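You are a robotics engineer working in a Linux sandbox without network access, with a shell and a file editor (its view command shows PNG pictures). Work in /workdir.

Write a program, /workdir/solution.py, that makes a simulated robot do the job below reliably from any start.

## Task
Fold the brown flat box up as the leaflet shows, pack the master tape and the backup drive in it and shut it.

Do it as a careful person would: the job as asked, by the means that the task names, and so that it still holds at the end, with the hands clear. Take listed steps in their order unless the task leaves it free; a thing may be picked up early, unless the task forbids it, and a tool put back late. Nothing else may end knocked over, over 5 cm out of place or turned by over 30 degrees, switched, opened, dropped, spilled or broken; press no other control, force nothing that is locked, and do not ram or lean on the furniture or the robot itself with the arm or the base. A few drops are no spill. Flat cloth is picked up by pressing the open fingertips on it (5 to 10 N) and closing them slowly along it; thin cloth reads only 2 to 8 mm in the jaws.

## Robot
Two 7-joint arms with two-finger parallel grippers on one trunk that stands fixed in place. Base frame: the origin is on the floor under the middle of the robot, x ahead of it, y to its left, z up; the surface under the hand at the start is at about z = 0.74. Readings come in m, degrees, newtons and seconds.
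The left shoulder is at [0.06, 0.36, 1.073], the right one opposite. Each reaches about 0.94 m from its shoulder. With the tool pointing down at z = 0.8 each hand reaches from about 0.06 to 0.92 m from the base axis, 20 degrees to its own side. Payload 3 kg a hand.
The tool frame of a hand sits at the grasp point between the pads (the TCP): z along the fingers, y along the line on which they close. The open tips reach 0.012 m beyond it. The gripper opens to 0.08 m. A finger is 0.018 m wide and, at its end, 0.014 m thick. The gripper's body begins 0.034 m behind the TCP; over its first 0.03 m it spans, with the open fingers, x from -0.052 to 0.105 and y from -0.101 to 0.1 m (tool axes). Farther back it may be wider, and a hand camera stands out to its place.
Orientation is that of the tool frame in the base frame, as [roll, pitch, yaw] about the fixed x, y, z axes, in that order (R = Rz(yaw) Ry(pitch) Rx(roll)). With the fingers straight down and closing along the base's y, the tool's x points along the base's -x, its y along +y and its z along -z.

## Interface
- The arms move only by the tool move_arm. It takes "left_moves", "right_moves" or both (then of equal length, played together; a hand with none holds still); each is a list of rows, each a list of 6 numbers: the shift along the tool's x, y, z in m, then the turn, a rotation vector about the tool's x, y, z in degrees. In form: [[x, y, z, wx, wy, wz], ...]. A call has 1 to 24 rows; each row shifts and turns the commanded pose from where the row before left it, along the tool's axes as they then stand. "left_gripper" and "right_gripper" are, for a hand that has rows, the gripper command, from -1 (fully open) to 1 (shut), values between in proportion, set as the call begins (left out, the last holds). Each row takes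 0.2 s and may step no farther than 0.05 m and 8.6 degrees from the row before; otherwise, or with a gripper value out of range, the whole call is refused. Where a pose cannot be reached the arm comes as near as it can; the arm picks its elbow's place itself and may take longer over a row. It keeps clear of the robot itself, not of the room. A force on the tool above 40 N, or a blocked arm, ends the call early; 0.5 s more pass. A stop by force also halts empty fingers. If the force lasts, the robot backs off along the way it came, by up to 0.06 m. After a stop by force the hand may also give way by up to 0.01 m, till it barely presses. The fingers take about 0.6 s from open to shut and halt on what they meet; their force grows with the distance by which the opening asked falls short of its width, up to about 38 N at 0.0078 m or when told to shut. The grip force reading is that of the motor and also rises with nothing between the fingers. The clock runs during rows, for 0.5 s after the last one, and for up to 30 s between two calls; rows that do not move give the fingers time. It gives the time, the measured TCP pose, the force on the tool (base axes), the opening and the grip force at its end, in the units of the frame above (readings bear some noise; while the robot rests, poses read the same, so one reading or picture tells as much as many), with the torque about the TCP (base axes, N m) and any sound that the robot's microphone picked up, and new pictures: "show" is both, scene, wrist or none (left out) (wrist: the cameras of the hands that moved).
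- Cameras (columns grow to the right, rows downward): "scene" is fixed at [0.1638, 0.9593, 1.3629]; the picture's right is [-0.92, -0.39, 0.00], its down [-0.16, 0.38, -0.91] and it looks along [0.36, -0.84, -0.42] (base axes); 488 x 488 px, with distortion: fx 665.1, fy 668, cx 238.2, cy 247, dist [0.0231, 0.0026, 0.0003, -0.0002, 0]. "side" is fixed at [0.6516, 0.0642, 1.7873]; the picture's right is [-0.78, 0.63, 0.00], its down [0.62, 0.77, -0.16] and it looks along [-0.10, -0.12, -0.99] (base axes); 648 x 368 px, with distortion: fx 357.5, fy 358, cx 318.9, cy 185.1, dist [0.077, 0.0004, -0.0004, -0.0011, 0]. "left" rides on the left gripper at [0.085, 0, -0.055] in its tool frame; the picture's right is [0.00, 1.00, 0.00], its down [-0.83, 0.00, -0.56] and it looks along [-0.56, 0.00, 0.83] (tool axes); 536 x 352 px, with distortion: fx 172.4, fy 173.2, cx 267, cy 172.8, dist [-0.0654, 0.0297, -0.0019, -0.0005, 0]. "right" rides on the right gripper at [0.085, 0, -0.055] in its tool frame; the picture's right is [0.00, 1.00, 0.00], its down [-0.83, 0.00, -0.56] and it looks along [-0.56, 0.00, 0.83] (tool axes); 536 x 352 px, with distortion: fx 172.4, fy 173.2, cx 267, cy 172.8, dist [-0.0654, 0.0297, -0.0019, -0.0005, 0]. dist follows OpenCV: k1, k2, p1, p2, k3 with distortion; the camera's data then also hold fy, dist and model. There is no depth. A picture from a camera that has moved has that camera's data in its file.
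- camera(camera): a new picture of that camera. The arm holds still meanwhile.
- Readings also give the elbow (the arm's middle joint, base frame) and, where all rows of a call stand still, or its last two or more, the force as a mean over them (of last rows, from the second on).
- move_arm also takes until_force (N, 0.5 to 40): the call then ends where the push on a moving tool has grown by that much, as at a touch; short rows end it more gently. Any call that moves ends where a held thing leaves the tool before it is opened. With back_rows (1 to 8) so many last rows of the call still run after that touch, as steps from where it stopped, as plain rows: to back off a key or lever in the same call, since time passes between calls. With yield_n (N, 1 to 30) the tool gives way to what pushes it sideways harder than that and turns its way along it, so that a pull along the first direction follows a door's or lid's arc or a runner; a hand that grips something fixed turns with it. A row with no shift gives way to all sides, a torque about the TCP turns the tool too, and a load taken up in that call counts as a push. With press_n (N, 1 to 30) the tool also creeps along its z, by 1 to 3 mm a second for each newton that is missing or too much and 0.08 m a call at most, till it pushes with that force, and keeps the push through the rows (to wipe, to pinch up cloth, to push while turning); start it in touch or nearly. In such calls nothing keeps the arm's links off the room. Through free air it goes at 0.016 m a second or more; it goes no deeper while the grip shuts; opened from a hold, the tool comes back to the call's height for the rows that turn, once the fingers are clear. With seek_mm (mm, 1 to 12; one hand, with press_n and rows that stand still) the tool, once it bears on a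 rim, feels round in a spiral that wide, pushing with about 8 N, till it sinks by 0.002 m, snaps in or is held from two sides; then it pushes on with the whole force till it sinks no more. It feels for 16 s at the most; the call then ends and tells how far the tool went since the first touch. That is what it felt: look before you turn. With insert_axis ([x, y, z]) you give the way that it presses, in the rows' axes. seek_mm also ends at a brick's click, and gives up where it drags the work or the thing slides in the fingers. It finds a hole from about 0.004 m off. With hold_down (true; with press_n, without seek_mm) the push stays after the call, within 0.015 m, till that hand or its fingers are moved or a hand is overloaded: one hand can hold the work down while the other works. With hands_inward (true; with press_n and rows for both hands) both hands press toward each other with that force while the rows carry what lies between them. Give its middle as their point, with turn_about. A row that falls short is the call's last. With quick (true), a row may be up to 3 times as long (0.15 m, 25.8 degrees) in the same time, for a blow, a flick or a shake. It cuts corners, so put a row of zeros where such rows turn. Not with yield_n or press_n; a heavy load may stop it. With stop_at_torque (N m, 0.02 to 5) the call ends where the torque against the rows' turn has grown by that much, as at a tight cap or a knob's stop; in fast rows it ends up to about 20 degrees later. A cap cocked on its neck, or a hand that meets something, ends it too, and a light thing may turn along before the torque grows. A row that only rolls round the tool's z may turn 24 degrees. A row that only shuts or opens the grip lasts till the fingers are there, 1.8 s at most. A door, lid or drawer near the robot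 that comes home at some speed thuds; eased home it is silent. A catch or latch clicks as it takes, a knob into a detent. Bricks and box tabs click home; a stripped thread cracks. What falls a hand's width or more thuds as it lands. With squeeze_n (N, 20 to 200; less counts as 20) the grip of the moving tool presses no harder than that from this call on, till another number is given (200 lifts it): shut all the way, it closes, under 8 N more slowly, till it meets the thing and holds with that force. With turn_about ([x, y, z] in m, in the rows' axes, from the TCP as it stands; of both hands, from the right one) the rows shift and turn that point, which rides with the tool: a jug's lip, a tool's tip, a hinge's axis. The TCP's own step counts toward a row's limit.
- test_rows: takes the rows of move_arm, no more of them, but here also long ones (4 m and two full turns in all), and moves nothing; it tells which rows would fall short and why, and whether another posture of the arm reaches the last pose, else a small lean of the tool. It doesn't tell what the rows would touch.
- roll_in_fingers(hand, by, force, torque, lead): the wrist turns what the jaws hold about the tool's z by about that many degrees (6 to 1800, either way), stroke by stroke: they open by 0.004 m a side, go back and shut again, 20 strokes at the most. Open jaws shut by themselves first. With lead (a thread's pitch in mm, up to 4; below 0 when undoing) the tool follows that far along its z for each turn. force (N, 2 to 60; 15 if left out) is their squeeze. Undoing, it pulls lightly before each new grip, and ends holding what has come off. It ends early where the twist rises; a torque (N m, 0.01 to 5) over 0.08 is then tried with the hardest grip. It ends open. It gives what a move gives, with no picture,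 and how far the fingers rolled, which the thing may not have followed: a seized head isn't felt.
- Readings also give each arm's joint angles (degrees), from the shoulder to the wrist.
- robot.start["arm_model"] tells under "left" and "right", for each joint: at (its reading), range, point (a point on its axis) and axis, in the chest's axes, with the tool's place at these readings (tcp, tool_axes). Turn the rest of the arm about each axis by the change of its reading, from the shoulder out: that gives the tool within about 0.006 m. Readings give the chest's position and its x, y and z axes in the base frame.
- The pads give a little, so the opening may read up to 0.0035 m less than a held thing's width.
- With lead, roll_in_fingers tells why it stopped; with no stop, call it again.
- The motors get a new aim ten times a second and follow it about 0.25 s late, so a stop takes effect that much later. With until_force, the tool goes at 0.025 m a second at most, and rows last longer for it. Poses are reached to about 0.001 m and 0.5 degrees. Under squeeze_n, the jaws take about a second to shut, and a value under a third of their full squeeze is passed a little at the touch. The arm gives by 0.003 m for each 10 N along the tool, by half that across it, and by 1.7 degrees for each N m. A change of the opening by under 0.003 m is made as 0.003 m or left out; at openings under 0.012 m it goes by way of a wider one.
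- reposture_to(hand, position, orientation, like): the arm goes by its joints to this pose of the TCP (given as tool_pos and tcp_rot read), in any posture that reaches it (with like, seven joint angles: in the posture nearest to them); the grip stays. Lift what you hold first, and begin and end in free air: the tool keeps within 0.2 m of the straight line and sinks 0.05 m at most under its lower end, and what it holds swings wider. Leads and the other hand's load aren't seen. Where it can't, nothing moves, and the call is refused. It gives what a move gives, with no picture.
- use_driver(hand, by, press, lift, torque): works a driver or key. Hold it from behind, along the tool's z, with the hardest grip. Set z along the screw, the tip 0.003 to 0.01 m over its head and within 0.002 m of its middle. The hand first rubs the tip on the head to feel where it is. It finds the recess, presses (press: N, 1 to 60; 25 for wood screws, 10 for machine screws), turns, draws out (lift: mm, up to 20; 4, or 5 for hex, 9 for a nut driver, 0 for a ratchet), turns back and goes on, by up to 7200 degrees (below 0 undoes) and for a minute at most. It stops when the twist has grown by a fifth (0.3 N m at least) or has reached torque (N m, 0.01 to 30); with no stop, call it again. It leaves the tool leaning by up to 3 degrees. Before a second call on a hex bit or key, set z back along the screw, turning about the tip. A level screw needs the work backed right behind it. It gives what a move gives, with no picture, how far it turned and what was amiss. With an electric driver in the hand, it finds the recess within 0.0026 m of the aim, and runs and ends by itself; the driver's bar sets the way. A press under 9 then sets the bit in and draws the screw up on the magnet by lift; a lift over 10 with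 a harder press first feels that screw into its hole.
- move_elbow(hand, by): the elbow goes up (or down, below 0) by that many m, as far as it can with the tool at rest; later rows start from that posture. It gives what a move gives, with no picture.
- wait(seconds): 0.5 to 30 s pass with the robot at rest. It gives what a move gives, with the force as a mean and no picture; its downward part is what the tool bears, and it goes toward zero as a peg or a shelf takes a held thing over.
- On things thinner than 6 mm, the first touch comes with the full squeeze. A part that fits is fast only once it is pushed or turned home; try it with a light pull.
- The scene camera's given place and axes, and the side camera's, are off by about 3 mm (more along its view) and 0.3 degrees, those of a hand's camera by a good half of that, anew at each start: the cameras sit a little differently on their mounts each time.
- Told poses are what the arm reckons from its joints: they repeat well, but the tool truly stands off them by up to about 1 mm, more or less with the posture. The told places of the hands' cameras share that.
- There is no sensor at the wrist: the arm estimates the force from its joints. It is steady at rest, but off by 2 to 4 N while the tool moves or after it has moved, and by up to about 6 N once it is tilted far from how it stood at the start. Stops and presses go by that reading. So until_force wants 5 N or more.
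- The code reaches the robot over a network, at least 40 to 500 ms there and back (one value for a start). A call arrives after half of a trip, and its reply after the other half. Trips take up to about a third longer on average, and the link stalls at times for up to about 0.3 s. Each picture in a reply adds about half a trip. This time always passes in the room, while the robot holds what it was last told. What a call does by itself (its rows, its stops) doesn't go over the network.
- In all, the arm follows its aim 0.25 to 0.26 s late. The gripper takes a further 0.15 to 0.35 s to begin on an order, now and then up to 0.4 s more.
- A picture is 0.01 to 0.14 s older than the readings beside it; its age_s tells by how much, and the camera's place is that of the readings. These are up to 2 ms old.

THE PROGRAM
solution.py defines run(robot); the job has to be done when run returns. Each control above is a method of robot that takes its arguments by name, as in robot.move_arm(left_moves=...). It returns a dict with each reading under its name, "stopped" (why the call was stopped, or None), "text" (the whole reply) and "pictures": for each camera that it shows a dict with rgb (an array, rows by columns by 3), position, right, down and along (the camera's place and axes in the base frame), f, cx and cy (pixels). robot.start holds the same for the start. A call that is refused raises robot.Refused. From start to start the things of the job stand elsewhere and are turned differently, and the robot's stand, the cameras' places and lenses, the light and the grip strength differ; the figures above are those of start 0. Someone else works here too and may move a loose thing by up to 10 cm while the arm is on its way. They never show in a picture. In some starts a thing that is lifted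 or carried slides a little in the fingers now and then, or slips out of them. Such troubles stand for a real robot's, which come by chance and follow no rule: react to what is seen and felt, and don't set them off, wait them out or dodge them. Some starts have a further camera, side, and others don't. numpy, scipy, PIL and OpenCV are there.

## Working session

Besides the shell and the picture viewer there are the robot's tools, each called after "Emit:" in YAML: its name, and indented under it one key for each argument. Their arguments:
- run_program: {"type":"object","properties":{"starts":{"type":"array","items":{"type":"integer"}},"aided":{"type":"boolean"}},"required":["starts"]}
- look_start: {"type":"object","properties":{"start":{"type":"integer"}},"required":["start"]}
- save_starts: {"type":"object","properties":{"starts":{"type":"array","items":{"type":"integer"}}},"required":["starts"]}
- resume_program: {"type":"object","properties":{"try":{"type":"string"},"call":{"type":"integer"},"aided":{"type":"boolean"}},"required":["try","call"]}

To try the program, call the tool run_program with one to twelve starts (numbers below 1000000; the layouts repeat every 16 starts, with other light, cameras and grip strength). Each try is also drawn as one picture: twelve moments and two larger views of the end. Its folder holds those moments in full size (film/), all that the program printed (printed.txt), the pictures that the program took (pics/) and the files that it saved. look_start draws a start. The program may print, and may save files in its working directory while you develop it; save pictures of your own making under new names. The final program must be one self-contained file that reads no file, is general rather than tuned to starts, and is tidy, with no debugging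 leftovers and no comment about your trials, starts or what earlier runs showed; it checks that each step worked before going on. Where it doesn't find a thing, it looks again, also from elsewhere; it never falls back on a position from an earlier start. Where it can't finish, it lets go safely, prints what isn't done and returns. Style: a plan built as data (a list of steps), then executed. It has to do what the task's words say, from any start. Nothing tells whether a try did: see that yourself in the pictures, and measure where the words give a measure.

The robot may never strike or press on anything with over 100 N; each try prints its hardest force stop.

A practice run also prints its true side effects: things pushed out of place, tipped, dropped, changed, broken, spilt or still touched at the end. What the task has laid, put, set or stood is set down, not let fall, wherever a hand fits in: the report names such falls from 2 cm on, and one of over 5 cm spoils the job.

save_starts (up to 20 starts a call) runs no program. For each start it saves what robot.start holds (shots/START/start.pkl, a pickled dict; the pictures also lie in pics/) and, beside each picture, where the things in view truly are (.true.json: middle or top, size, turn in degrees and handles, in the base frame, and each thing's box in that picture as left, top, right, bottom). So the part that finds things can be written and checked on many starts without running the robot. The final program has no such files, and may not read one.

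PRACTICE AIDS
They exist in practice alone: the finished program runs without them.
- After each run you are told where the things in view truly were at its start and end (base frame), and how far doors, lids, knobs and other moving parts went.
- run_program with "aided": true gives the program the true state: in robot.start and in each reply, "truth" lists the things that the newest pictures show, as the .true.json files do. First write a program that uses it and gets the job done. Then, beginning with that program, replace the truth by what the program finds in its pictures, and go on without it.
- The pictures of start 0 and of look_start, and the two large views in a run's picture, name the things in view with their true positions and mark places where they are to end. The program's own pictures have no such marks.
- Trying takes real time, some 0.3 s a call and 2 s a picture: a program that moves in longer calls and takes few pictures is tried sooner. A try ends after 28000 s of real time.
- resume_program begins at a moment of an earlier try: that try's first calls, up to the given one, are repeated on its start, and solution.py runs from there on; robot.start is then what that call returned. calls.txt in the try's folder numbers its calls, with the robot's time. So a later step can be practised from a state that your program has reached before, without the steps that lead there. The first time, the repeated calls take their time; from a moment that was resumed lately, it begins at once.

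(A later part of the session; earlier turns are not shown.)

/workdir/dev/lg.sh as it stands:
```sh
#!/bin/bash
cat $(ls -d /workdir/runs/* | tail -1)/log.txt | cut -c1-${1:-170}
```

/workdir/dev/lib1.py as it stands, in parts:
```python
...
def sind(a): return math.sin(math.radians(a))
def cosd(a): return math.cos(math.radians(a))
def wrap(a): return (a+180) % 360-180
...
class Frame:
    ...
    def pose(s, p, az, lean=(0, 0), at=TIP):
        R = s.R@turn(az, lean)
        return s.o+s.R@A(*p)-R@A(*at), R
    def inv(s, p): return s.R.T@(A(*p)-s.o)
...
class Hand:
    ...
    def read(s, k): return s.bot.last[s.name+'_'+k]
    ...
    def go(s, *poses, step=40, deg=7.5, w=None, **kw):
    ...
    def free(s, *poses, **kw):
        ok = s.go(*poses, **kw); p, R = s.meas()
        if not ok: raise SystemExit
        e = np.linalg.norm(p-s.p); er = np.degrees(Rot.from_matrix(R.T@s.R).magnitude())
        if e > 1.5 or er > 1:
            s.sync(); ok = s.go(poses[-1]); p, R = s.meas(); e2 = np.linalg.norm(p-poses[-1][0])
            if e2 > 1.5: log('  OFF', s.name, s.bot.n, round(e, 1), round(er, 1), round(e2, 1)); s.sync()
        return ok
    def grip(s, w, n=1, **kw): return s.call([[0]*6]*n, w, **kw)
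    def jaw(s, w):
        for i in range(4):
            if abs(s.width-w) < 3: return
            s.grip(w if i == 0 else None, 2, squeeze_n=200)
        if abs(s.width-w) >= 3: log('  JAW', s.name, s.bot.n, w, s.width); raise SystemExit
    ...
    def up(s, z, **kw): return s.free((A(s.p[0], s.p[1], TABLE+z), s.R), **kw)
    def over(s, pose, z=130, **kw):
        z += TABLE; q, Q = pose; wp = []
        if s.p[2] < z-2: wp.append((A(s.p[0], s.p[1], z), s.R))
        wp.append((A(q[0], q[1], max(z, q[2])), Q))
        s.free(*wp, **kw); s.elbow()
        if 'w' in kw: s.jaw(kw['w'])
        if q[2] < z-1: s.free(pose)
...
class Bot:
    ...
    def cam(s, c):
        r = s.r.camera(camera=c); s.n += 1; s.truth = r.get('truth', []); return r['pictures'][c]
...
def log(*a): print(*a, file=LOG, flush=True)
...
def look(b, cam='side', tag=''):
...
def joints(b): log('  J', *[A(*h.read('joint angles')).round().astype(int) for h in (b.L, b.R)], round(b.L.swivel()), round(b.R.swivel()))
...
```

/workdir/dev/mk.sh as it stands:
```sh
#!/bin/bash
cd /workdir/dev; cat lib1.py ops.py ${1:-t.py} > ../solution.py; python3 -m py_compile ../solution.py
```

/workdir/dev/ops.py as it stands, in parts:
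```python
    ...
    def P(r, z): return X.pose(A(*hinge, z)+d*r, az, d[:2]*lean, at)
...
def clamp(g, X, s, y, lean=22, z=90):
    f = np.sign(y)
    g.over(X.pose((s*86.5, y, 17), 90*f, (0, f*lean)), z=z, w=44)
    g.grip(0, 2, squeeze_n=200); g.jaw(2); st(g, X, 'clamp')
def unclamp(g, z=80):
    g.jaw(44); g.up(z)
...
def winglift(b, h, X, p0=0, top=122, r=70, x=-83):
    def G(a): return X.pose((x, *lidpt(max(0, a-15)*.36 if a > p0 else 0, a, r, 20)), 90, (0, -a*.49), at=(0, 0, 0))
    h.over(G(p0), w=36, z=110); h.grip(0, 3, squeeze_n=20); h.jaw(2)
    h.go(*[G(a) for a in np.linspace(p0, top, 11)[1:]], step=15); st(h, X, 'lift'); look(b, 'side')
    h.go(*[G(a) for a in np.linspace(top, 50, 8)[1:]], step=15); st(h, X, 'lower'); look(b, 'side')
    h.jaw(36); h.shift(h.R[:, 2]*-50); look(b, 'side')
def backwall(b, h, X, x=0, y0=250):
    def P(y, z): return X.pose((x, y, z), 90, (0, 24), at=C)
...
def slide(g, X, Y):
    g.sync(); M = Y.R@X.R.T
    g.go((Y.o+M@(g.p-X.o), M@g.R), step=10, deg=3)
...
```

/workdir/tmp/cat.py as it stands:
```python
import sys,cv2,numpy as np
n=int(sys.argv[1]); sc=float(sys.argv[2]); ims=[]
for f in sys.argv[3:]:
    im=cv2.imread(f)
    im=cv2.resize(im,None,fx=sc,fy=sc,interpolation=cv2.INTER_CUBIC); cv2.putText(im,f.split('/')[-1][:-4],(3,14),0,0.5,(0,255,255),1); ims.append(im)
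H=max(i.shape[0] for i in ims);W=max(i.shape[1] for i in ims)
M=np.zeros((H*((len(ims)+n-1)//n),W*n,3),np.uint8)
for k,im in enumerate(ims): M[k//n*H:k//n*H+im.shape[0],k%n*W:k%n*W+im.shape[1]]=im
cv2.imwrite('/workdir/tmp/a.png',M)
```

```bash
cd /workdir; cat > tmp/lay.py <<'E'
import json,glob,numpy as np,cv2,pickle
EDGE=[410,260,305,260,255,305,355,355,360,260,255,305,255,260,360,310]
LC=[(780,-175),(740,-330),(630,-315),(570,-420),(550,-340),(670,-240),(700,-225),(680,-220),(700,-345),(680,-480),(560,-210),(600,-230),(630,-395),(630,-380),(700,-380),(670,-225)]
def things(st):
    o={}
    for f in sorted(glob.glob(f'/workdir/shots/{st}/pics/*.true.json')):
        for t in json.load(open(f))['things']:
            c=t.get('centre')
            if c and 'size' in t and (t['name']=='brown flat box' or not t['name'].startswith('brown flat box')): o[(t['name'],round(c[0],2),round(c[1],2))]=t
    return list(o.values())
half=[(0,-169),(64,-169),(82,-166),(86,-119),(89,-128),(127,-128),(129.5,-73),(129.5,73),(127,122),(86,120),(100,135),(116,161),(116,245),(82,257),(66,296.5),(0,296.5)]
OUT=np.array(half+[(-x,y) for x,y in half[::-1]])
def R2(a): a=np.radians(a); return np.array([[np.cos(a),-np.sin(a)],[np.sin(a),np.cos(a)]])
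if __name__=='__main__':
    ims=[]; s=3.2
    for st in range(16):
        im=np.full((270,400,3),255,np.uint8)
        px=lambda P:np.c_[(600-P[:,1])/s,(1020-P[:,0])/s].round().astype(np.int32)
        cv2.polylines(im,[px(np.array([[EDGE[st],600],[EDGE[st],-680],[EDGE[st]+590,-680],[EDGE[st]+590,600]]))],True,(0,150,0))
        c=np.array(LC[st]); cv2.polylines(im,[px(np.array([c,c+420*np.array([-.22,-.975])]))],False,(0,0,0),2)
        for t in things(st):
            c=np.array(t['centre'][:2])*1000; R=R2(t.get('yaw',0)); a,b=np.array(t['size'][:2])*500
            if t['name']=='brown flat box': cv2.polylines(im,[px(c+OUT@R.T)],True,(0,90,160))
            col={'master tape':(200,0,0),'backup drive':(0,120,255),'brown flat box':(0,90,160)}.get(t['name'],(120,120,120))
            cv2.polylines(im,[px(c+np.array([[a,b],[a,-b],[-a,-b],[-a,b]])@R.T)],True,col,1+(t['name'][0] in 'mb' and len(t['name'])<13))
            if st<2 or t['size'][2]>.025: print(st,t['name'],t['centre'],t['size']) if t['size'][2]>.025 else None
        for x in range(200,1001,100):
            for y in range(-600,601,100): cv2.circle(im,tuple(px(np.array([[x,y]]))[0]),2 if (x,y)==(500,0) else 0,(255,0,255),-1)
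        cv2.putText(im,str(st),(5,20),0,0.7,(0,0,255),2); ims.append(im)
    cv2.imwrite('tmp/a.png',np.vstack([np.hstack(ims[i:i+4]) for i in range(0,16,4)]))
E
python3 tmp/lay.py
```

```text
10 leaflet [0.63, -0.42, 0.873] [0.42, 0.193, 0.265]
```

View /workdir/tmp/a.png

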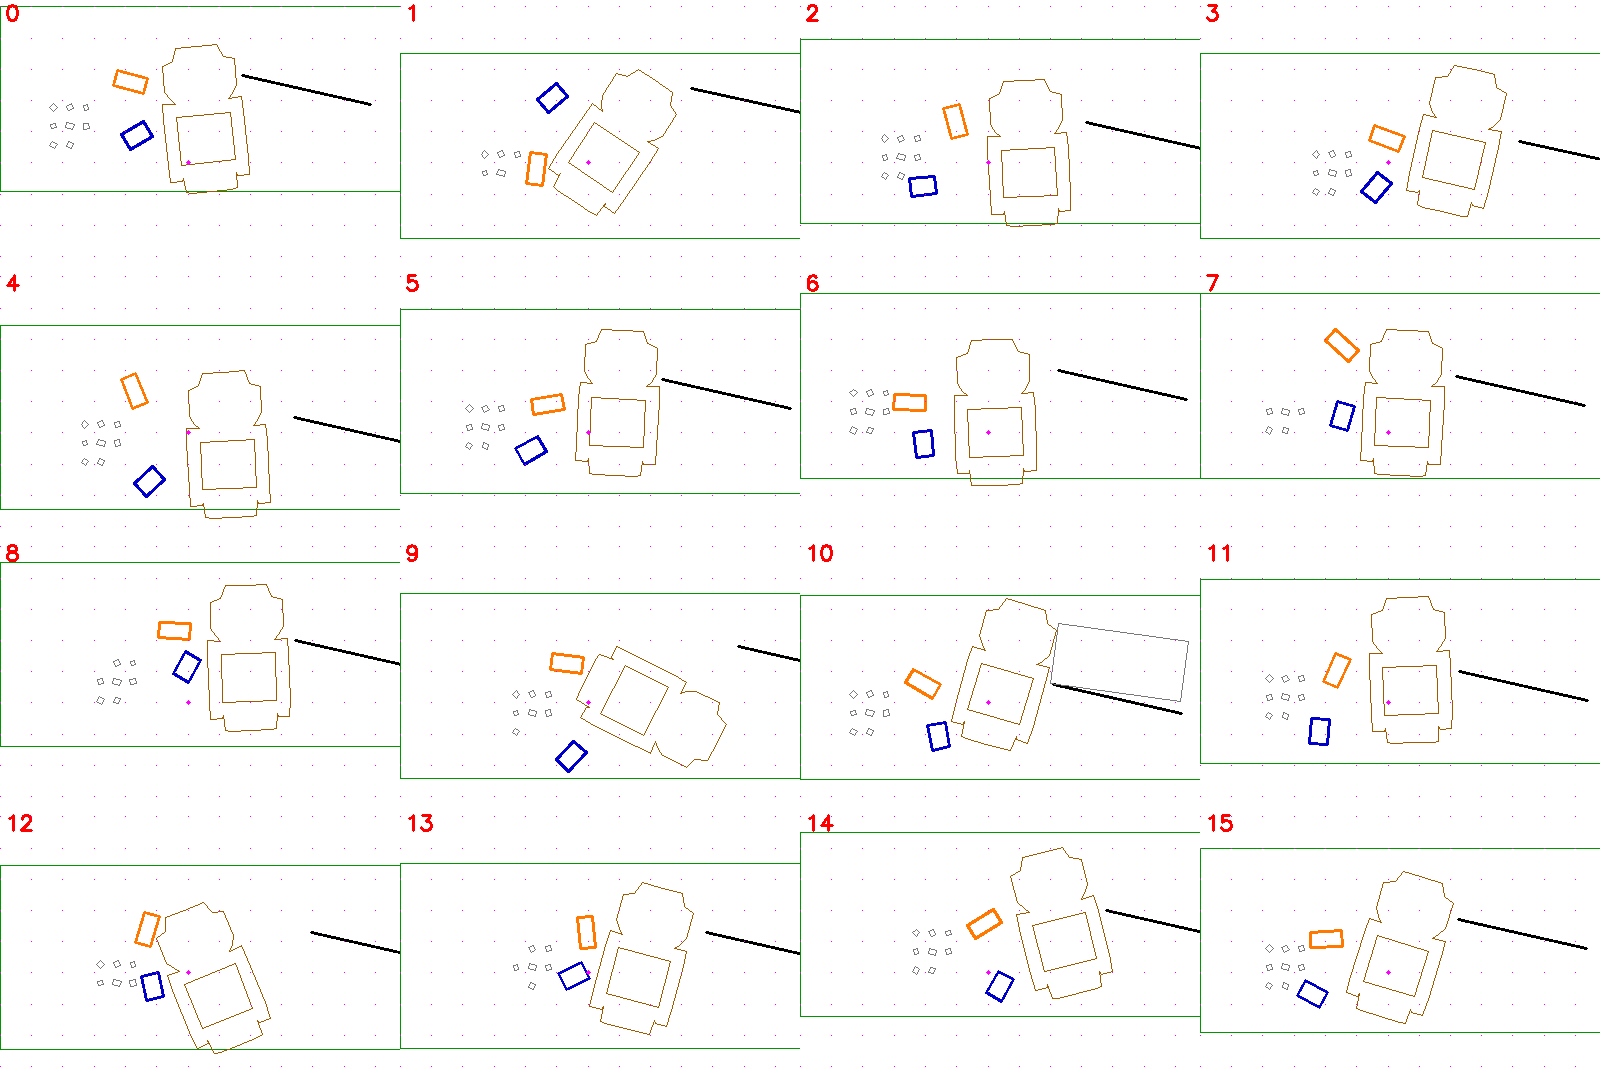

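```bash
cd /workdir/dev; cat > t.py <<'E'
def run(robot):
    b = Bot(robot); L, R = b.L, b.R
    X = look(b, 'left')
    clamp(R, X, 1, -35, lean=30)
    winglift(b, L, X, 0, x=-80.5); log('== lifted', b.n); L.up(220)
    X = look(b, 'side'); slide(R, X, Frame(411, -20, -72))
    X = look(b, 'side'); backwall(b, L, X, y0=245)
E
./mk.sh
```

```text
(no output)
```

Emit:
resume_program:
  try: "050_start0"
  call: 482
  aided: true

```text
start 0: the program ran to its end; ended at 704 s after 31 calls; force stops 0; side effects: masters box right side is still touched; picture: runs/052_start0/film.png
truly, at the start (base frame, m): brown flat box middle [0.578, -0.058, 0.741], turned -84.0 degrees; master tape middle [0.588, 0.163, 0.748], turned -59.0 degrees; brown flat box inside top [0.58, -0.058, 0.743], turned -84.0 degrees; backup drive middle [0.759, 0.183, 0.749], turned 74.0 degrees; brown strip knob middle [0.618, 0.326, 0.749], turned -80.0 degrees; orange fader cap middle [0.618, 0.378, 0.748], turned -105.0 degrees; yellow key cap middle [0.678, 0.326, 0.747], turned -78.0 degrees; purple strip knob middle [0.558, 0.378, 0.749], turned -110.0 degrees; white strip knob middle [0.678, 0.378, 0.749], turned -65.0 degrees; red key cap middle [0.618, 0.43, 0.747], turned -78.0 degrees; brown strip knob middle [0.558, 0.43, 0.749], turned -125.0 degrees; green strip knob middle [0.678, 0.43, 0.749], turned -45.0 degrees; brown flat box right side middle [0.59, -0.166, 0.741], turned to 0.0 degrees (shut 90.0, open 0.0); brown flat box right back ear middle [0.687, -0.154, 0.741], turned to 0.0 degrees (shut 90.0, open 0.0); brown flat box right front ear middle [0.49, -0.177, 0.741], turned to -0.0 degrees (shut 90.0, open 0.0); brown flat box back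 wall middle [0.676, -0.047, 0.741], turned to -0.0 degrees (shut 90.0, open 0.0)
truly, at the end (base frame, m): brown flat box middle [0.412, -0.02, 0.742], turned -72.0 degrees; master tape middle [0.588, 0.163, 0.748], turned -59.0 degrees; brown flat box inside top [0.413, -0.02, 0.743], turned -72.0 degrees; backup drive middle [0.759, 0.183, 0.749], turned 74.0 degrees; brown flat box right side middle [0.438, -0.103, 0.764], turned to 90.0 degrees (shut 90.0, open 0.0); brown flat box back wall middle [0.5, 0.008, 0.757], turned to 41.7 degrees (shut 90.0, open 0.0); brown flat box lid middle [0.522, 0.015, 0.842], turned to 42.0 degrees (shut 90.0, open 0.0); brown flat box inner wall middle [0.345, -0.042, 0.765], turned to 99.1 degrees (shut 90.0, open 0.0); brown flat box front wall middle [0.339, -0.044, 0.763], turned to 89.4 degrees (shut 90.0, open 0.0); brown flat box wall top middle [0.342, -0.043, 0.785], turned to 79.8 degrees (shut 90.0, open 0.0); brown flat box left back ear middle [0.465, 0.062, 0.764], turned to 84.1 degrees (shut 90.0, open 0.0); brown flat box right back ear middle [0.502, -0.057, 0.764], turned to 85.9 degrees (shut 90.0, open 0.0); brown flat box right lid wing middle [0.532, -0.066, 0.847], turned to 96.5 degrees (shut 90.0, open 0.0); brown flat box left lid wing middle [0.482, 0.088, 0.847], turned to 91.1 degrees (shut 90.0, open 0.0); brown flat box lid flap middle [0.513, 0.012, 0.913], turned to 97.6 degrees (shut 90.0, open 0.0); brown flat box left side middle [0.385, 0.062, 0.764], turned to 88.4 degrees (shut 90.0, open 0.0)
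truly, parts that move: brown flat box right side turns from 90 (shut) to 0 (open) degrees: 0 at the start, 0 to 90.9 on the way, 90 at the end; brown flat box right back ear turns from 90 (shut) to 0 (open) degrees: 0 at the start, 0 to 90.1 on the way, 85.9 at the end; brown flat box right front ear turns from 90 (shut) to 0 (open) degrees: -0 at the start, -0 to -0 on the way, -0 at the end; brown flat box back wall turns from 90 (shut) to 0 (open) degrees: -0 at the start, -0.2 to 90.6 on the way, 41.7 at the end; brown flat box lid flap turns from 90 (shut) to 0 (open) degrees: 97.7 at the start, 97.6 to 97.7 on the way, 97.6 at the end; brown flat box left lid wing turns from 90 (shut) to 0 (open) degrees: 96.3 at the start, 89.7 to 96.3 on the way, 91.1 at the end; brown flat box lid turns from 90 (shut) to 0 (open) degrees: 0.1 at the start, -0.2 to 82.4 on the way, 42 at the end; brown flat box wall top turns from 90 (shut) to 0 (open) degrees: 87.6 at the start, 79.8 to 87.6 on the way, 79.8 at the end
```

```bash
/workdir/dev/lg.sh 220
```

```text
LOOK 1  box 410 -29 y-90 t0 LF=98 RS=91 LW=96 WT=88 IW=91 FW=89 RBE=84 RW=97 LS=91 LBE=79
4 clamp r p [ 86.5 -35.2  16. ] F [ 0.6  1.  -1.1] w2.4
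8 lift l p [-84.2  72.1  72.4] F [-8.2  9.3  5.1] w2.8
LOOK 9  box 403 -30 y-88 t0 LW=90 RS=91 LBE=82 LID=80 LS=89 IW=92 FW=89 WT=87 BW=29 LF=98 RBE=85 RW=97
10 lower l p [-77.5 149.8  65.8] F [ 1.2 -5.5  0.2] w2.8
LOOK 11  box 414 -30 y-91 t1 LW=91 RS=90 LBE=80 LID=45 IW=92 FW=89 WT=87 LF=98 BW=9 RBE=85 LS=89 RW=97
LOOK 14  box 410 -29 y-90 t0 RS=90 LW=91 IW=92 FW=89 WT=87 LID=34 LBE=80 LF=98 RBE=85 BW=10 LS=89 RW=97
== lifted 14
LOOK 16  box 410 -29 y-90 t0 RS=90 IW=92 FW=89 WT=87 RBE=85 LW=91 LF=98 BW=10 LS=89 LID=34 LBE=80 RW=97
LOOK 18  box 411 -21 y-72 t0 RS=90 IW=92 FW=89 WT=87 RBE=85 LF=98 LW=91 BW=10 LID=34 LS=89 RW=97 LBE=80
  ELB left 20 66 -> 46 0.0 [ 0.3 -0.4  0.3]
22 bw l p [  0.2 116.8   9.5] F [-0.8  2.4  0.1] w0.0
LOOK 23  box 411 -21 y-72 t0 BW=22 RS=90 LID=82 RBE=85 LBE=80 IW=92 FW=89 WT=87 RW=97 LW=91 LF=98 LS=89
24 bw l p [ -0.5 103.9  25.9] F [-1.4  5.  -0.8] w0.0
LOOK 25  box 409 -21 y-71 t1 BW=43 RS=90 LID=64 RBE=86 LBE=84 IW=99 FW=89 WT=80 RW=97 LW=91 LF=98 LS=88
26 bw l p [-0.2 85.7 35.1] F [-1.7  4.9  0.2] w0.0
LOOK 27  box 409 -21 y-71 t0 BW=73 RS=90 RBE=88 LBE=88 LID=45 IW=99 FW=89 WT=80 RW=97 LW=91 LS=88 LF=98
28 bw l p [-0.1 74.3 36. ] F [-1.7  6.3  1.2] w0.0
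LOOK 29  box 408 -21 y-71 t0 BW=91 RS=90 RBE=90 LBE=90 LID=41 RW=97 IW=99 FW=89 WT=80 LW=91 LS=88 LF=98
LOOK 31  box 412 -20 y-72 t0 RS=90 BW=42 LID=42 IW=99 FW=89 WT=80 LBE=84 RBE=86 RW=96 LW=91 LF=98 LS=88
```

```bash
cd /workdir/dev; cat >> ops.py <<'E'
def item(b, name):
    for t in b.truth:
        if t['name'] == name:
            log('  item', name, t['centre'], t['yaw'], t['tilt']); return Frame(t['centre'][0]*1000, t['centre'][1]*1000, t['yaw']), t['size'][1]*1000
def pack(b, h, X, name, x):
    look(b, 'side'); I, w = item(b, name)
    az = 0 if abs(wrap(I.yaw-150)) < 90 else 180
    h.over(I.pose((0, 0, 4), az), w=w+14, z=120); h.grip(0, 4, squeeze_n=30); st(h, I, 'grip')
    h.up(64); h.grip(None, 3); st(h, I, 'lifted')
    h.over(X.pose((x, 0, 14), -90), z=64); h.go(X.pose((x, 0, 6.5), -90), step=3, until_force=6); st(h, X, 'set')
    h.grip(w+7, 4); st(h, X, 'open'); h.up(64); look(b, h.name); item(b, name)
def shut(b, h, X, x=0):
    def H(B, s, lean, back=0): return X.pose((x, 76.5+43*cosd(B)+2+back, 1.5+43*sind(B)), 90, (0, lean), at=(-9, 0, 12-s))
    h.over(H(40, 10, 28, 45), w=0, z=200)
    for poses in (((42, 10, 28), (55, 10, 26), (70, 12, 20)), ((85, 15, 5, -1), (90, 20, 0, -2)), ((90, 30, -12, -3),), ((90, 35, -19, -3),), ((90, 40, -25, -3),)):
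        ok = h.go(*[H(*a) for a in poses], step=5, deg=3); st(h, X, 'shut', C); look(b, 'side')
        if not ok: break
    h.go(H(90, 30, -12, 6), H(90, 20, 0, 30), step=6); look(b, 'side')
E
cat > t.py <<'E'
def run(robot):
    b = Bot(robot); L, R = b.L, b.R
    X = look(b, 'side'); L.up(210)
    slide(R, X, Frame(480, -20, -60)); unclamp(R, 100); R.over(X.pose((200, -150, 130), -90)); X = look(b, 'side')
    L.over(X.pose((-230, 60, 210), -90), z=210)
    pack(b, L, X, 'master tape', -26)
    L.jaw(0); L.go(X.pose((22, 0, 64), -90), X.pose((22, 0, 8), -90)); L.go(X.pose((-1.5, 0, 8), -90), step=5); L.go(X.pose((5, 0, 8), -90), X.pose((5, 0, 64), -90)); X = look(b, 'left'); item(b, 'master tape')
    L.go(X.pose((-150, 0, 100), -90))
    pack(b, L, X, 'backup drive', 31); X = look(b, 'left'); item(b, 'master tape'); log('== packed', b.n)
    L.go(X.pose((-230, 0, 120), -90)); L.up(210)
    R.over(X.pose((0, -90, 30), -90, (0, -25), at=C), w=80, z=110); R.go(X.pose((0, -78.5, 30), -90, (0, -25), at=C), step=4); X = look(b, 'right'); log('== stop', b.n)
    shut(b, L, X)
E
./mk.sh
```

```text
(no output)
```

Emit:
resume_program:
  try: "052_start0"
  call: 513
  aided: true

```text
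start 0: the program crashed; ended at 714 s after 7 calls; force stops 0; side effects: none; picture: runs/053_start0/film.png
truly, at the start (base frame, m): brown flat box middle [0.578, -0.058, 0.741], turned -84.0 degrees; master tape middle [0.588, 0.163, 0.748], turned -59.0 degrees; brown flat box inside top [0.58, -0.058, 0.743], turned -84.0 degrees; backup drive middle [0.759, 0.183, 0.749], turned 74.0 degrees; brown strip knob middle [0.618, 0.326, 0.749], turned -80.0 degrees; orange fader cap middle [0.618, 0.378, 0.748], turned -105.0 degrees; yellow key cap middle [0.678, 0.326, 0.747], turned -78.0 degrees; purple strip knob middle [0.558, 0.378, 0.749], turned -110.0 degrees; white strip knob middle [0.678, 0.378, 0.749], turned -65.0 degrees; red key cap middle [0.618, 0.43, 0.747], turned -78.0 degrees; brown strip knob middle [0.558, 0.43, 0.749], turned -125.0 degrees; green strip knob middle [0.678, 0.43, 0.749], turned -45.0 degrees; brown flat box right side middle [0.59, -0.166, 0.741], turned to 0.0 degrees (shut 90.0, open 0.0); brown flat box right back ear middle [0.687, -0.154, 0.741], turned to 0.0 degrees (shut 90.0, open 0.0); brown flat box right front ear middle [0.49, -0.177, 0.741], turned to -0.0 degrees (shut 90.0, open 0.0); brown flat box back wall middle [0.676, -0.047, 0.741], turned to -0.0 degrees (shut 90.0, open 0.0)
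truly, at the end (base frame, m): brown flat box middle [0.479, -0.021, 0.741], turned -60.0 degrees; master tape middle [0.588, 0.163, 0.748], turned -59.0 degrees; brown flat box inside top [0.481, -0.02, 0.743], turned -60.0 degrees; backup drive middle [0.759, 0.183, 0.749], turned 74.0 degrees; brown flat box lid flap middle [0.576, 0.034, 0.911], turned to 97.6 degrees (shut 90.0, open 0.0); brown flat box lid middle [0.583, 0.038, 0.841], turned to 41.5 degrees (shut 90.0, open 0.0); brown flat box left lid wing middle [0.528, 0.101, 0.846], turned to 91.1 degrees (shut 90.0, open 0.0); brown flat box right lid wing middle [0.609, -0.039, 0.846], turned to 96.5 degrees (shut 90.0, open 0.0); brown flat box back wall middle [0.56, 0.025, 0.756], turned to 40.8 degrees (shut 90.0, open 0.0); brown flat box left back ear middle [0.514, 0.071, 0.764], turned to 84.0 degrees (shut 90.0, open 0.0); brown flat box right back ear middle [0.575, -0.038, 0.763], turned to 85.9 degrees (shut 90.0, open 0.0); brown flat box left side middle [0.436, 0.055, 0.763], turned to 88.4 degrees (shut 90.0, open 0.0); brown flat box right side middle [0.522, -0.096, 0.763], turned to 90.1 degrees (shut 90.0, open 0.0); brown flat box wall top middle [0.416, -0.057, 0.785], turned to 79.8 degrees (shut 90.0, open 0.0); brown flat box front wall middle [0.413, -0.059, 0.763], turned to 89.4 degrees (shut 90.0, open 0.0); brown flat box inner wall middle [0.419, -0.055, 0.765], turned to 99.1 degrees (shut 90.0, open 0.0)
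truly, parts that move: brown flat box right side turns from 90 (shut) to 0 (open) degrees: 0 at the start, 0 to 90.9 on the way, 90.1 at the end; brown flat box right back ear turns from 90 (shut) to 0 (open) degrees: 0 at the start, 0 to 90.1 on the way, 85.9 at the end; brown flat box right front ear turns from 90 (shut) to 0 (open) degrees: -0 at the start, -0 to -0 on the way, -0 at the end; brown flat box back wall turns from 90 (shut) to 0 (open) degrees: -0 at the start, -0.2 to 90.6 on the way, 40.8 at the end; brown flat box lid flap turns from 90 (shut) to 0 (open) degrees: 97.7 at the start, 97.6 to 97.7 on the way, 97.6 at the end; brown flat box left lid wing turns from 90 (shut) to 0 (open) degrees: 96.3 at the start, 89.7 to 96.3 on the way, 91.1 at the end; brown flat box lid turns from 90 (shut) to 0 (open) degrees: 0.1 at the start, -0.2 to 82.4 on the way, 41.5 at the end; brown flat box wall top turns from 90 (shut) to 0 (open) degrees: 87.6 at the start, 79.8 to 87.6 on the way, 79.8 at the end
Traceback (most recent call last):
  File "solution.py", line 302, in run
    slide(R, X, Frame(480, -20, -60)); unclamp(R, 100); R.over(X.pose((200, -150, 130), -90)); X = look(b, 'side')
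                                                        ~~~~~~^^^^^^^^^^^^^^^^^^^^^^^^^^^^^^^
  File "solution.py", line 104, in over
    s.free(*wp, **kw); s.elbow()
                       ~~~~~~~^^
  File "solution.py", line 112, in elbow
    s.bot.last = s.bot.r.reposture_to(hand=s.name, position=list(s.p/1000), orientation=list(Rot.from_matrix(s.R).as_euler('xyz', degrees=True)), like=list(q)); s.bot.n += 1
                 ~~~~~~~~~~~~~~~~~~~~^^^^^^^^^^^^^^^^^^^^^^^^^^^^^^^^^^^^^^^^^^^^^^^^^^^^^^^^^^^^^^^^^^^^^^^^^^^^^^^^^^^^^^^^^^^^^^^^^^^^^^^^^^^^^^^^^^^^^^^^^^
Refused: it found no way there; nothing moved
```

```bash
/workdir/dev/lg.sh 220
```

```text
LOOK 1  box 412 -20 y-72 t0 RS=90 BW=42 LID=42 IW=99 FW=89 WT=80 LBE=84 RBE=86 RW=96 LW=91 LF=98 LS=88
```

```bash
cd /workdir/dev; python3 - <<'E'
s=open('lib1.py').read()
s=s.replace("""        s.bot.last = s.bot.r.reposture_to(hand=s.name, position=list(s.p/1000), orientation=list(Rot.from_matrix(s.R).as_euler('xyz', degrees=True)), like=list(q)); s.bot.n += 1
""","""        try: s.bot.last = s.bot.r.reposture_to(hand=s.name, position=list(s.p/1000), orientation=list(Rot.from_matrix(s.R).as_euler('xyz', degrees=True)), like=list(q)); s.bot.n += 1
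        except s.bot.r.Refused: log('  ELB refused', s.name, q); joints(s.bot)
""")
open('lib1.py','w').write(s)
s=open('t.py').read()
s=s.replace("Frame(480, -20, -60)","Frame(460, -55, -65)").replace("X.pose((200, -150, 130), -90)","X.pose((230, 0, 150), -90)")
open('t.py','w').write(s)
E
./mk.sh
```

```text
(no output)
```

Emit:
resume_program:
  try: "052_start0"
  call: 513
  aided: true

```text
start 0: the program ran to its end; ended at 734 s after 18 calls; force stops 1, the hardest at 46 N; side effects: master tape is still touched; picture: runs/054_start0/film.png
truly, at the start (base frame, m): brown flat box middle [0.578, -0.058, 0.741], turned -84.0 degrees; master tape middle [0.588, 0.163, 0.748], turned -59.0 degrees; brown flat box inside top [0.58, -0.058, 0.743], turned -84.0 degrees; backup drive middle [0.759, 0.183, 0.749], turned 74.0 degrees; brown strip knob middle [0.618, 0.326, 0.749], turned -80.0 degrees; orange fader cap middle [0.618, 0.378, 0.748], turned -105.0 degrees; yellow key cap middle [0.678, 0.326, 0.747], turned -78.0 degrees; purple strip knob middle [0.558, 0.378, 0.749], turned -110.0 degrees; white strip knob middle [0.678, 0.378, 0.749], turned -65.0 degrees; red key cap middle [0.618, 0.43, 0.747], turned -78.0 degrees; brown strip knob middle [0.558, 0.43, 0.749], turned -125.0 degrees; green strip knob middle [0.678, 0.43, 0.749], turned -45.0 degrees; brown flat box right side middle [0.59, -0.166, 0.741], turned to 0.0 degrees (shut 90.0, open 0.0); brown flat box right back ear middle [0.687, -0.154, 0.741], turned to 0.0 degrees (shut 90.0, open 0.0); brown flat box right front ear middle [0.49, -0.177, 0.741], turned to -0.0 degrees (shut 90.0, open 0.0); brown flat box back wall middle [0.676, -0.047,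 0.741], turned to -0.0 degrees (shut 90.0, open 0.0)
truly, at the end (base frame, m): brown flat box middle [0.463, -0.102, 0.741], turned -76.0 degrees; master tape middle [0.451, -0.036, 0.79], turned 25.0 degrees; brown flat box inside top [0.464, -0.101, 0.743], turned -76.0 degrees; backup drive middle [0.759, 0.183, 0.749], turned 74.0 degrees; brown flat box left side middle [0.443, -0.018, 0.763], turned to 91.8 degrees (shut 90.0, open 0.0); brown flat box left back ear middle [0.52, -0.025, 0.762], turned to 87.7 degrees (shut 90.0, open 0.0); brown flat box wall top middle [0.391, -0.119, 0.785], turned to 79.7 degrees (shut 90.0, open 0.0); brown flat box inner wall middle [0.395, -0.118, 0.765], turned to 99.2 degrees (shut 90.0, open 0.0); brown flat box front wall middle [0.388, -0.12, 0.763], turned to 89.4 degrees (shut 90.0, open 0.0); brown flat box left lid wing middle [0.549, 0.002, 0.845], turned to 93.4 degrees (shut 90.0, open 0.0); brown flat box back wall middle [0.554, -0.08, 0.755], turned to 38.8 degrees (shut 90.0, open 0.0); brown flat box lid middle [0.583, -0.073, 0.839], turned to 40.2 degrees (shut 90.0, open 0.0); brown flat box right lid wing middle [0.587, -0.154, 0.845], turned to 96.5 degrees (shut 90.0, open 0.0); brown flat box right side middle [0.483, -0.186, 0.763], turned to 90.0 degrees (shut 90.0, open 0.0); brown flat box right back ear middle [0.55, -0.145, 0.763], turned to 85.6 degrees (shut 90.0, open 0.0); brown flat box lid flap middle [0.58, -0.074, 0.91], turned to 97.6 degrees (shut 90.0, open 0.0)
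truly, parts that move: brown flat box right side turns from 90 (shut) to 0 (open) degrees: 0 at the start, 0 to 90 on the way, 90 at the end; brown flat box right back ear turns from 90 (shut) to 0 (open) degrees: 0 at the start, 0 to 85.9 on the way, 85.6 at the end; brown flat box right front ear turns from 90 (shut) to 0 (open) degrees: -0 at the start, -0 to -0 on the way, -0 at the end; brown flat box back wall turns from 90 (shut) to 0 (open) degrees: -0 at the start, -0 to 41.8 on the way, 38.8 at the end; brown flat box lid turns from 90 (shut) to 0 (open) degrees: 42 at the start, 40.2 to 42.1 on the way, 40.2 at the end; brown flat box inner wall turns from 90 (shut) to 0 (open) degrees: 99.1 at the start, 99.1 to 99.2 on the way, 99.2 at the end; brown flat box front wall turns from 90 (shut) to 0 (open) degrees: 89.4 at the start, 89.4 to 89.4 on the way, 89.4 at the end; brown flat box wall top turns from 90 (shut) to 0 (open) degrees: 79.8 at the start, 79.7 to 79.8 on the way, 79.7 at the end
```

```bash
/workdir/dev/lg.sh 220
```

```text
LOOK 1  box 412 -20 y-72 t0 RS=90 BW=42 LID=42 IW=99 FW=89 WT=80 LBE=84 RBE=86 RW=96 LW=91 LF=98 LS=88
LOOK 7  box 460 -56 y-65 t0 LF=98 LID=41 LW=91 RW=96 RS=90 LBE=84 BW=40 WT=80 RBE=86 IW=99 FW=89 LS=88
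  ELB left 10 -29 -> 47 0.0 [-0.2 -0.1  0.2]
LOOK 11  box 460 -56 y-65 t0 RS=90 LW=91 RW=96 WT=80 RBE=86 IW=99 FW=89 LF=98 LS=88 LID=41 LBE=84 BW=40
  item master tape [0.588, 0.163, 0.748] -59.0 0
14 grip l p [-0.3  0.2  3.2] F [0.3 1.  0.6] w55.3
16 lifted l p [-0.4  0.2 52.1] F [-0.1  0.2 -1. ] w55.3
  STOP left 18 stopped in row 1 (left hand): the force on the tool passed its limit at 46 N (the readings are from after the stop); the commanded pose is now the mea
```

```bash
cd /workdir/dev; python3 - <<'E'
s=open('ops.py').read()
s=s.replace("""    h.up(64); h.grip(None, 3); st(h, I, 'lifted')
    h.over(X.pose((x, 0, 14), -90), z=64);""","""    h.up(70); h.grip(None, 3); st(h, I, 'lifted')
    q = X.inv(h.p); h.free((X.pose((-230, q[1], 58), 0)[0], h.R), X.pose((-230, 0, 58), -90))
    h.over(X.pose((x, 0, 14), -90), z=70);""")
open('ops.py','w').write(s)
s=open('t.py').read()
s=s.replace("L.go(X.pose((-150, 0, 100), -90))","L.go(X.pose((-230, 0, 100), -90))")
open('t.py','w').write(s)
E
./mk.sh
```

```text
(no output)
```

Emit:
resume_program:
  try: "052_start0"
  call: 513
  aided: true

```text
start 0: the program ran to its end; ended at 807 s after 71 calls; force stops 0; side effects: masters box front is still touched; masters box lid is still touched; picture: runs/055_start0/film.png
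truly, at the start (base frame, m): brown flat box middle [0.578, -0.058, 0.741], turned -84.0 degrees; master tape middle [0.588, 0.163, 0.748], turned -59.0 degrees; brown flat box inside top [0.58, -0.058, 0.743], turned -84.0 degrees; backup drive middle [0.759, 0.183, 0.749], turned 74.0 degrees; brown strip knob middle [0.618, 0.326, 0.749], turned -80.0 degrees; orange fader cap middle [0.618, 0.378, 0.748], turned -105.0 degrees; yellow key cap middle [0.678, 0.326, 0.747], turned -78.0 degrees; purple strip knob middle [0.558, 0.378, 0.749], turned -110.0 degrees; white strip knob middle [0.678, 0.378, 0.749], turned -65.0 degrees; red key cap middle [0.618, 0.43, 0.747], turned -78.0 degrees; brown strip knob middle [0.558, 0.43, 0.749], turned -125.0 degrees; green strip knob middle [0.678, 0.43, 0.749], turned -45.0 degrees; brown flat box right side middle [0.59, -0.166, 0.741], turned to 0.0 degrees (shut 90.0, open 0.0); brown flat box right back ear middle [0.687, -0.154, 0.741], turned to 0.0 degrees (shut 90.0, open 0.0); brown flat box right front ear middle [0.49, -0.177, 0.741], turned to -0.0 degrees (shut 90.0, open 0.0); brown flat box back wall middle [0.676, -0.047, 0.741], turned to -0.0 degrees (shut 90.0, open 0.0)
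truly, at the end (base frame, m): brown flat box middle [0.461, -0.058, 0.741], turned -65.0 degrees; master tape middle [0.443, -0.019, 0.751], turned 26.0 degrees; brown flat box inside top [0.463, -0.057, 0.743], turned -65.0 degrees; backup drive middle [0.474, -0.086, 0.752], turned -155.0 degrees; brown flat box wall top middle [0.394, -0.089, 0.785], turned to 79.4 degrees (shut 90.0, open 0.0); brown flat box front wall middle [0.391, -0.09, 0.763], turned to 89.4 degrees (shut 90.0, open 0.0); brown flat box inner wall middle [0.398, -0.087, 0.765], turned to 99.5 degrees (shut 90.0, open 0.0); brown flat box back wall middle [0.538, -0.022, 0.762], turned to 67.8 degrees (shut 90.0, open 0.0); brown flat box left back ear middle [0.502, 0.03, 0.763], turned to 87.6 degrees (shut 90.0, open 0.0); brown flat box right back ear middle [0.554, -0.083, 0.763], turned to 88.0 degrees (shut 90.0, open 0.0); brown flat box lid middle [0.507, -0.036, 0.84], turned to 57.9 degrees (shut 90.0, open 0.0); brown flat box left side middle [0.424, 0.021, 0.763], turned to 88.9 degrees (shut 90.0, open 0.0); brown flat box right lid wing middle [0.528, -0.115, 0.832], turned to 96.5 degrees (shut 90.0, open 0.0); brown flat box left lid wing middle [0.459, 0.031, 0.832], turned to 91.1 degrees (shut 90.0, open 0.0); brown flat box right side middle [0.498, -0.136, 0.763], turned to 89.9 degrees (shut 90.0, open 0.0); brown flat box lid flap middle [0.458, -0.059, 0.886], turned to 97.5 degrees (shut 90.0, open 0.0)
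truly, parts that move: brown flat box right side turns from 90 (shut) to 0 (open) degrees: 0 at the start, 0 to 90 on the way, 89.9 at the end; brown flat box right back ear turns from 90 (shut) to 0 (open) degrees: 0 at the start, 0 to 90 on the way, 88 at the end; brown flat box right front ear turns from 90 (shut) to 0 (open) degrees: -0 at the start, -0 to -0 on the way, -0 at the end; brown flat box back wall turns from 90 (shut) to 0 (open) degrees: -0 at the start, -0 to 90.6 on the way, 67.8 at the end; brown flat box lid turns from 90 (shut) to 0 (open) degrees: 42 at the start, 41.1 to 88.6 on the way, 57.9 at the end; brown flat box inner wall turns from 90 (shut) to 0 (open) degrees: 99.1 at the start, 99.1 to 99.5 on the way, 99.5 at the end; brown flat box front wall turns from 90 (shut) to 0 (open) degrees: 89.4 at the start, 89.4 to 89.5 on the way, 89.4 at the end; brown flat box wall top turns from 90 (shut) to 0 (open) degrees: 79.8 at the start, 79.4 to 79.8 on the way, 79.4 at the end
```

```bash
/workdir/dev/lg.sh 220
```

```text
LOOK 1  box 412 -20 y-72 t0 RS=90 BW=42 LID=42 IW=99 FW=89 WT=80 LBE=84 RBE=86 RW=96 LW=91 LF=98 LS=88
LOOK 8  box 460 -56 y-65 t0 LF=98 LID=41 LW=91 RW=96 RS=90 LBE=84 BW=40 WT=80 RBE=86 IW=99 FW=89 LS=88
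  ELB left 11 -28 -> 47 0.0 [0.  0.1 0.2]
LOOK 12  box 460 -56 y-65 t0 RS=90 LW=91 RW=96 WT=80 RBE=86 IW=99 FW=89 LF=98 LS=88 LID=41 LBE=84 BW=40
  item master tape [0.588, 0.163, 0.748] -59.0 0
15 grip l p [ 0.  -0.   3.7] F [-0.7  0.9  0.6] w55.3
17 lifted l p [ 0.   0.6 57.6] F [-0.4 -0.  -1.3] w55.3
23 set l p [-26.    0.2   6.6] F [-1.3  0.1  2.8] w55.3
24 open l p [-26.    0.2   6.6] F [-0.9  0.2  2.1] w63.3
LOOK 26  box 460 -56 y-65 t0 LS=88 WT=80 IW=99 FW=89 LBE=84 BW=40 RS=90 RBE=86 LW=91 LID=41 RW=96 LF=98
  item master tape [0.45, -0.032, 0.751] 25.0 0
LOOK 31  box 460 -56 y-65 t0 WT=80 IW=99 FW=89 RS=90 LS=88 RBE=86 BW=40 LBE=84 LID=41 RW=96 LW=91 LF=98
  item master tape [0.443, -0.017, 0.751] 26.0 0
LOOK 33  box 460 -56 y-65 t0 LS=88 RS=90 LW=91 RW=96 LBE=84 WT=80 RBE=86 IW=99 FW=89 LF=98 LID=41 BW=40
  item backup drive [0.759, 0.183, 0.749] 74.0 0
  ELB left 36 69 -> 46 0.0 [-0.1 -0.1 -0.1]
38 grip l p [-0.2 -0.5  3.8] F [0.6 0.1 0.1] w49.7
40 lifted l p [-0.1 -0.4 57.7] F [ 0.7 -0.1 -0.4] w49.7
  ELB left 43 26 -> 44 0.0 [-0.4  0.6 -0.1]
45 set l p [30.7 -0.5  7. ] F [-0.1 -0.4  2.5] w49.7
46 open l p [30.8 -0.4  7. ] F [ 0.3 -0.4  2.5] w56.7
LOOK 48  box 461 -57 y-65 t0 RS=90 WT=80 IW=99 RBE=86 FW=89 BW=40 RW=96 LS=88 LBE=84 LID=41 LW=91 LF=98
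  item backup drive [0.474, -0.085, 0.752] -155.0 0
LOOK 49  box 461 -57 y-65 t0 RS=90 WT=80 IW=99 RBE=86 FW=89 BW=40 RW=96 LS=88 LBE=84 LID=41 LW=91 LF=98
  item master tape [0.443, -0.018, 0.751] 26.0 0
== packed 49
LOOK 55  box 461 -57 y-65 t0 WT=80 FW=89 IW=99 RS=90 LS=88 RBE=86 LBE=84 BW=40 LW=91 LID=41 RW=96 LF=98
== stop 55
  ELB left 58 85 -> 47 0.0 [-0.1 -0.4  0. ]
60 shut l p [-0.  89.2 30.6] F [-1.7  1.8 -1.4] w0.0
LOOK 61  box 461 -58 y-65 t0 WT=80 FW=89 BW=68 IW=99 LBE=87 RBE=88 LID=45 LW=91 RW=96 LS=88 RS=90 LF=98
62 shut l p [ 0.4 77.3 26.5] F [-0.3  3.1  5.6] w0.0
LOOK 63  box 461 -58 y-65 t0 BW=89 WT=80 FW=90 IW=99 LBE=90 RBE=90 LID=48 LF=98 RW=96 LW=91 LS=88 RS=90
64 shut l p [ 0.7 82.6 16.7] F [-0.   1.7  4.6] w0.0
LOOK 65  box 461 -59 y-65 t0 BW=91 WT=79 FW=90 IW=100 LBE=90 RBE=90 LID=67 RW=96 LW=91 LS=88 RS=90
66 shut l p [ 0.9 87.6 14. ] F [0.7 1.5 6.3] w0.0
LOOK 67  box 461 -59 y-65 t0 BW=91 WT=79 FW=90 IW=100 LBE=90 RBE=90 LID=78 LW=91 RW=96 LS=88 RS=90
68 shut l p [ 0.9 92.7 11.8] F [0.5 1.3 9.9] w0.0
LOOK 69  box 461 -59 y-65 t0 WT=79 FW=90 BW=91 IW=100 LBE=90 RBE=90 LID=89 LW=91 RW=96 LS=89 RS=90
LOOK 71  box 461 -58 y-65 t0 WT=79 FW=89 IW=100 BW=68 LBE=88 RBE=88 LID=58 LS=89 RW=96 LW=91 RS=90 LF=98
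```

```bash
cd /workdir/dev; cat > t.py <<'E'
def run(robot):
    b = Bot(robot); L, R = b.L, b.R
    X = look(b, 'side')
    def H(B, s, lean, back=0): return X.pose((0, 76.5+43*cosd(B)+2+back, 1.5+43*sind(B)), 90, (0, lean), at=(-9, 0, 12-s))
    for a in ((90, 41, -27, -3), (90, 42, -30, -3), (90, 43, -33, -4)):
        L.go(H(*a), step=2, deg=1); st(L, X, 'shut', C); look(b, 'side')
    b.cam('scene'); b.cam('right')
    L.go(H(90, 40, -25, -3), H(90, 35, -19, -3), step=3, deg=2); look(b, 'side')
    L.go(H(90, 30, -12, 6), H(90, 20, 0, 30), step=6); look(b, 'side')
E
./mk.sh
```

```text
(no output)
```

Emit:
resume_program:
  try: "055_start0"
  call: 582
  aided: true

```text
start 0: the program ran to its end; ended at 813 s after 13 calls; force stops 0; side effects: masters box lid is still touched; picture: runs/056_start0/film.png
truly, at the start (base frame, m): brown flat box middle [0.578, -0.058, 0.741], turned -84.0 degrees; master tape middle [0.588, 0.163, 0.748], turned -59.0 degrees; brown flat box inside top [0.58, -0.058, 0.743], turned -84.0 degrees; backup drive middle [0.759, 0.183, 0.749], turned 74.0 degrees; brown strip knob middle [0.618, 0.326, 0.749], turned -80.0 degrees; orange fader cap middle [0.618, 0.378, 0.748], turned -105.0 degrees; yellow key cap middle [0.678, 0.326, 0.747], turned -78.0 degrees; purple strip knob middle [0.558, 0.378, 0.749], turned -110.0 degrees; white strip knob middle [0.678, 0.378, 0.749], turned -65.0 degrees; red key cap middle [0.618, 0.43, 0.747], turned -78.0 degrees; brown strip knob middle [0.558, 0.43, 0.749], turned -125.0 degrees; green strip knob middle [0.678, 0.43, 0.749], turned -45.0 degrees; brown flat box right side middle [0.59, -0.166, 0.741], turned to 0.0 degrees (shut 90.0, open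 0.0); brown flat box right back ear middle [0.687, -0.154, 0.741], turned to 0.0 degrees (shut 90.0, open 0.0); brown flat box right front ear middle [0.49, -0.177, 0.741], turned to -0.0 degrees (shut 90.0, open 0.0); brown flat box back wall middle [0.676, -0.047, 0.741], turned to -0.0 degrees (shut 90.0, open 0.0)
truly, at the end (base frame, m): brown flat box middle [0.461, -0.058, 0.741], turned -65.0 degrees; master tape middle [0.443, -0.019, 0.751], turned 26.0 degrees; brown flat box inside top [0.463, -0.058, 0.743], turned -65.0 degrees; backup drive middle [0.474, -0.086, 0.752], turned -155.0 degrees; brown flat box wall top middle [0.395, -0.089, 0.785], turned to 79.1 degrees (shut 90.0, open 0.0); brown flat box front wall middle [0.392, -0.091, 0.763], turned to 89.4 degrees (shut 90.0, open 0.0); brown flat box inner wall middle [0.398, -0.088, 0.765], turned to 99.7 degrees (shut 90.0, open 0.0); brown flat box back wall middle [0.538, -0.023, 0.762], turned to 68.7 degrees (shut 90.0, open 0.0); brown flat box left back ear middle [0.502, 0.029, 0.763], turned to 87.9 degrees (shut 90.0, open 0.0); brown flat box lid middle [0.504, -0.039, 0.837], turned to 60.7 degrees (shut 90.0, open 0.0); brown flat box left side middle [0.425, 0.02, 0.763], turned to 89.4 degrees (shut 90.0, open 0.0); brown flat box right side middle [0.498, -0.137, 0.763], turned to 89.9 degrees (shut 90.0, open 0.0); brown flat box right lid wing middle [0.525, -0.117, 0.829], turned to 96.5 degrees (shut 90.0, open 0.0); brown flat box left lid wing middle [0.456, 0.029, 0.829], turned to 91.1 degrees (shut 90.0, open 0.0); brown flat box lid flap middle [0.452, -0.063, 0.879], turned to 97.5 degrees (shut 90.0, open 0.0); brown strip knob middle [0.618, 0.326, 0.749], turned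 -80.0 degrees
truly, parts that move: brown flat box right side turns from 90 (shut) to 0 (open) degrees: 0 at the start, 0 to 90 on the way, 89.9 at the end; brown flat box right back ear turns from 90 (shut) to 0 (open) degrees: 0 at the start, 0 to 90.1 on the way, 90.1 at the end; brown flat box right front ear turns from 90 (shut) to 0 (open) degrees: -0 at the start, -0 to -0 on the way, -0 at the end; brown flat box back wall turns from 90 (shut) to 0 (open) degrees: -0 at the start, -0 to 90.6 on the way, 68.7 at the end; brown flat box lid turns from 90 (shut) to 0 (open) degrees: 42 at the start, 41.1 to 92.2 on the way, 60.7 at the end; brown flat box inner wall turns from 90 (shut) to 0 (open) degrees: 99.1 at the start, 99.1 to 99.7 on the way, 99.7 at the end; brown flat box front wall turns from 90 (shut) to 0 (open) degrees: 89.4 at the start, 89.4 to 90.4 on the way, 89.4 at the end; brown flat box wall top turns from 90 (shut) to 0 (open) degrees: 79.8 at the start, 79.1 to 79.8 on the way, 79.1 at the end
```

```bash
/workdir/dev/lg.sh 220; cd /workdir; d=$(ls -d runs/* | tail -1); python3 tmp/cat.py 2 1.4 $d/pics/*scene.png $d/pics/*right.png
```

```text
LOOK 1  box 461 -59 y-65 t0 WT=79 FW=90 BW=91 IW=100 LBE=90 RBE=90 LID=89 LW=91 RW=96 LS=89 RS=90
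2 shut l p [-0.3 95.7 10.9] F [-4.9  4.3 16.7] w0.0
LOOK 3  box 461 -59 y-65 t0 WT=79 FW=90 BW=91 IW=100 RBE=90 LBE=90 LID=92 LW=91 RW=96 LS=89 RS=90
4 shut l p [ 0.2 96.4 12. ] F [-4.4  2.4 18.9] w0.0
LOOK 5  box 461 -59 y-65 t0 WT=79 FW=90 BW=91 IW=100 RBE=90 LBE=90 LID=92 LW=91 RW=96 LS=89 RS=90
6 shut l p [ 0.5 98.  14.2] F [-7.4  2.4 24. ] w0.0
LOOK 7  box 461 -59 y-65 t0 WT=79 FW=90 BW=91 IW=100 RBE=90 LBE=90 LID=92 LW=91 LS=89 RW=96 RS=90
LOOK 11  box 459 -59 y-65 t0 BW=91 WT=79 FW=90 IW=100 LID=90 LS=89 RS=90
LOOK 13  box 461 -58 y-65 t0 WT=79 FW=89 IW=100 BW=69 LID=61 LS=89 RS=90 LF=98
```

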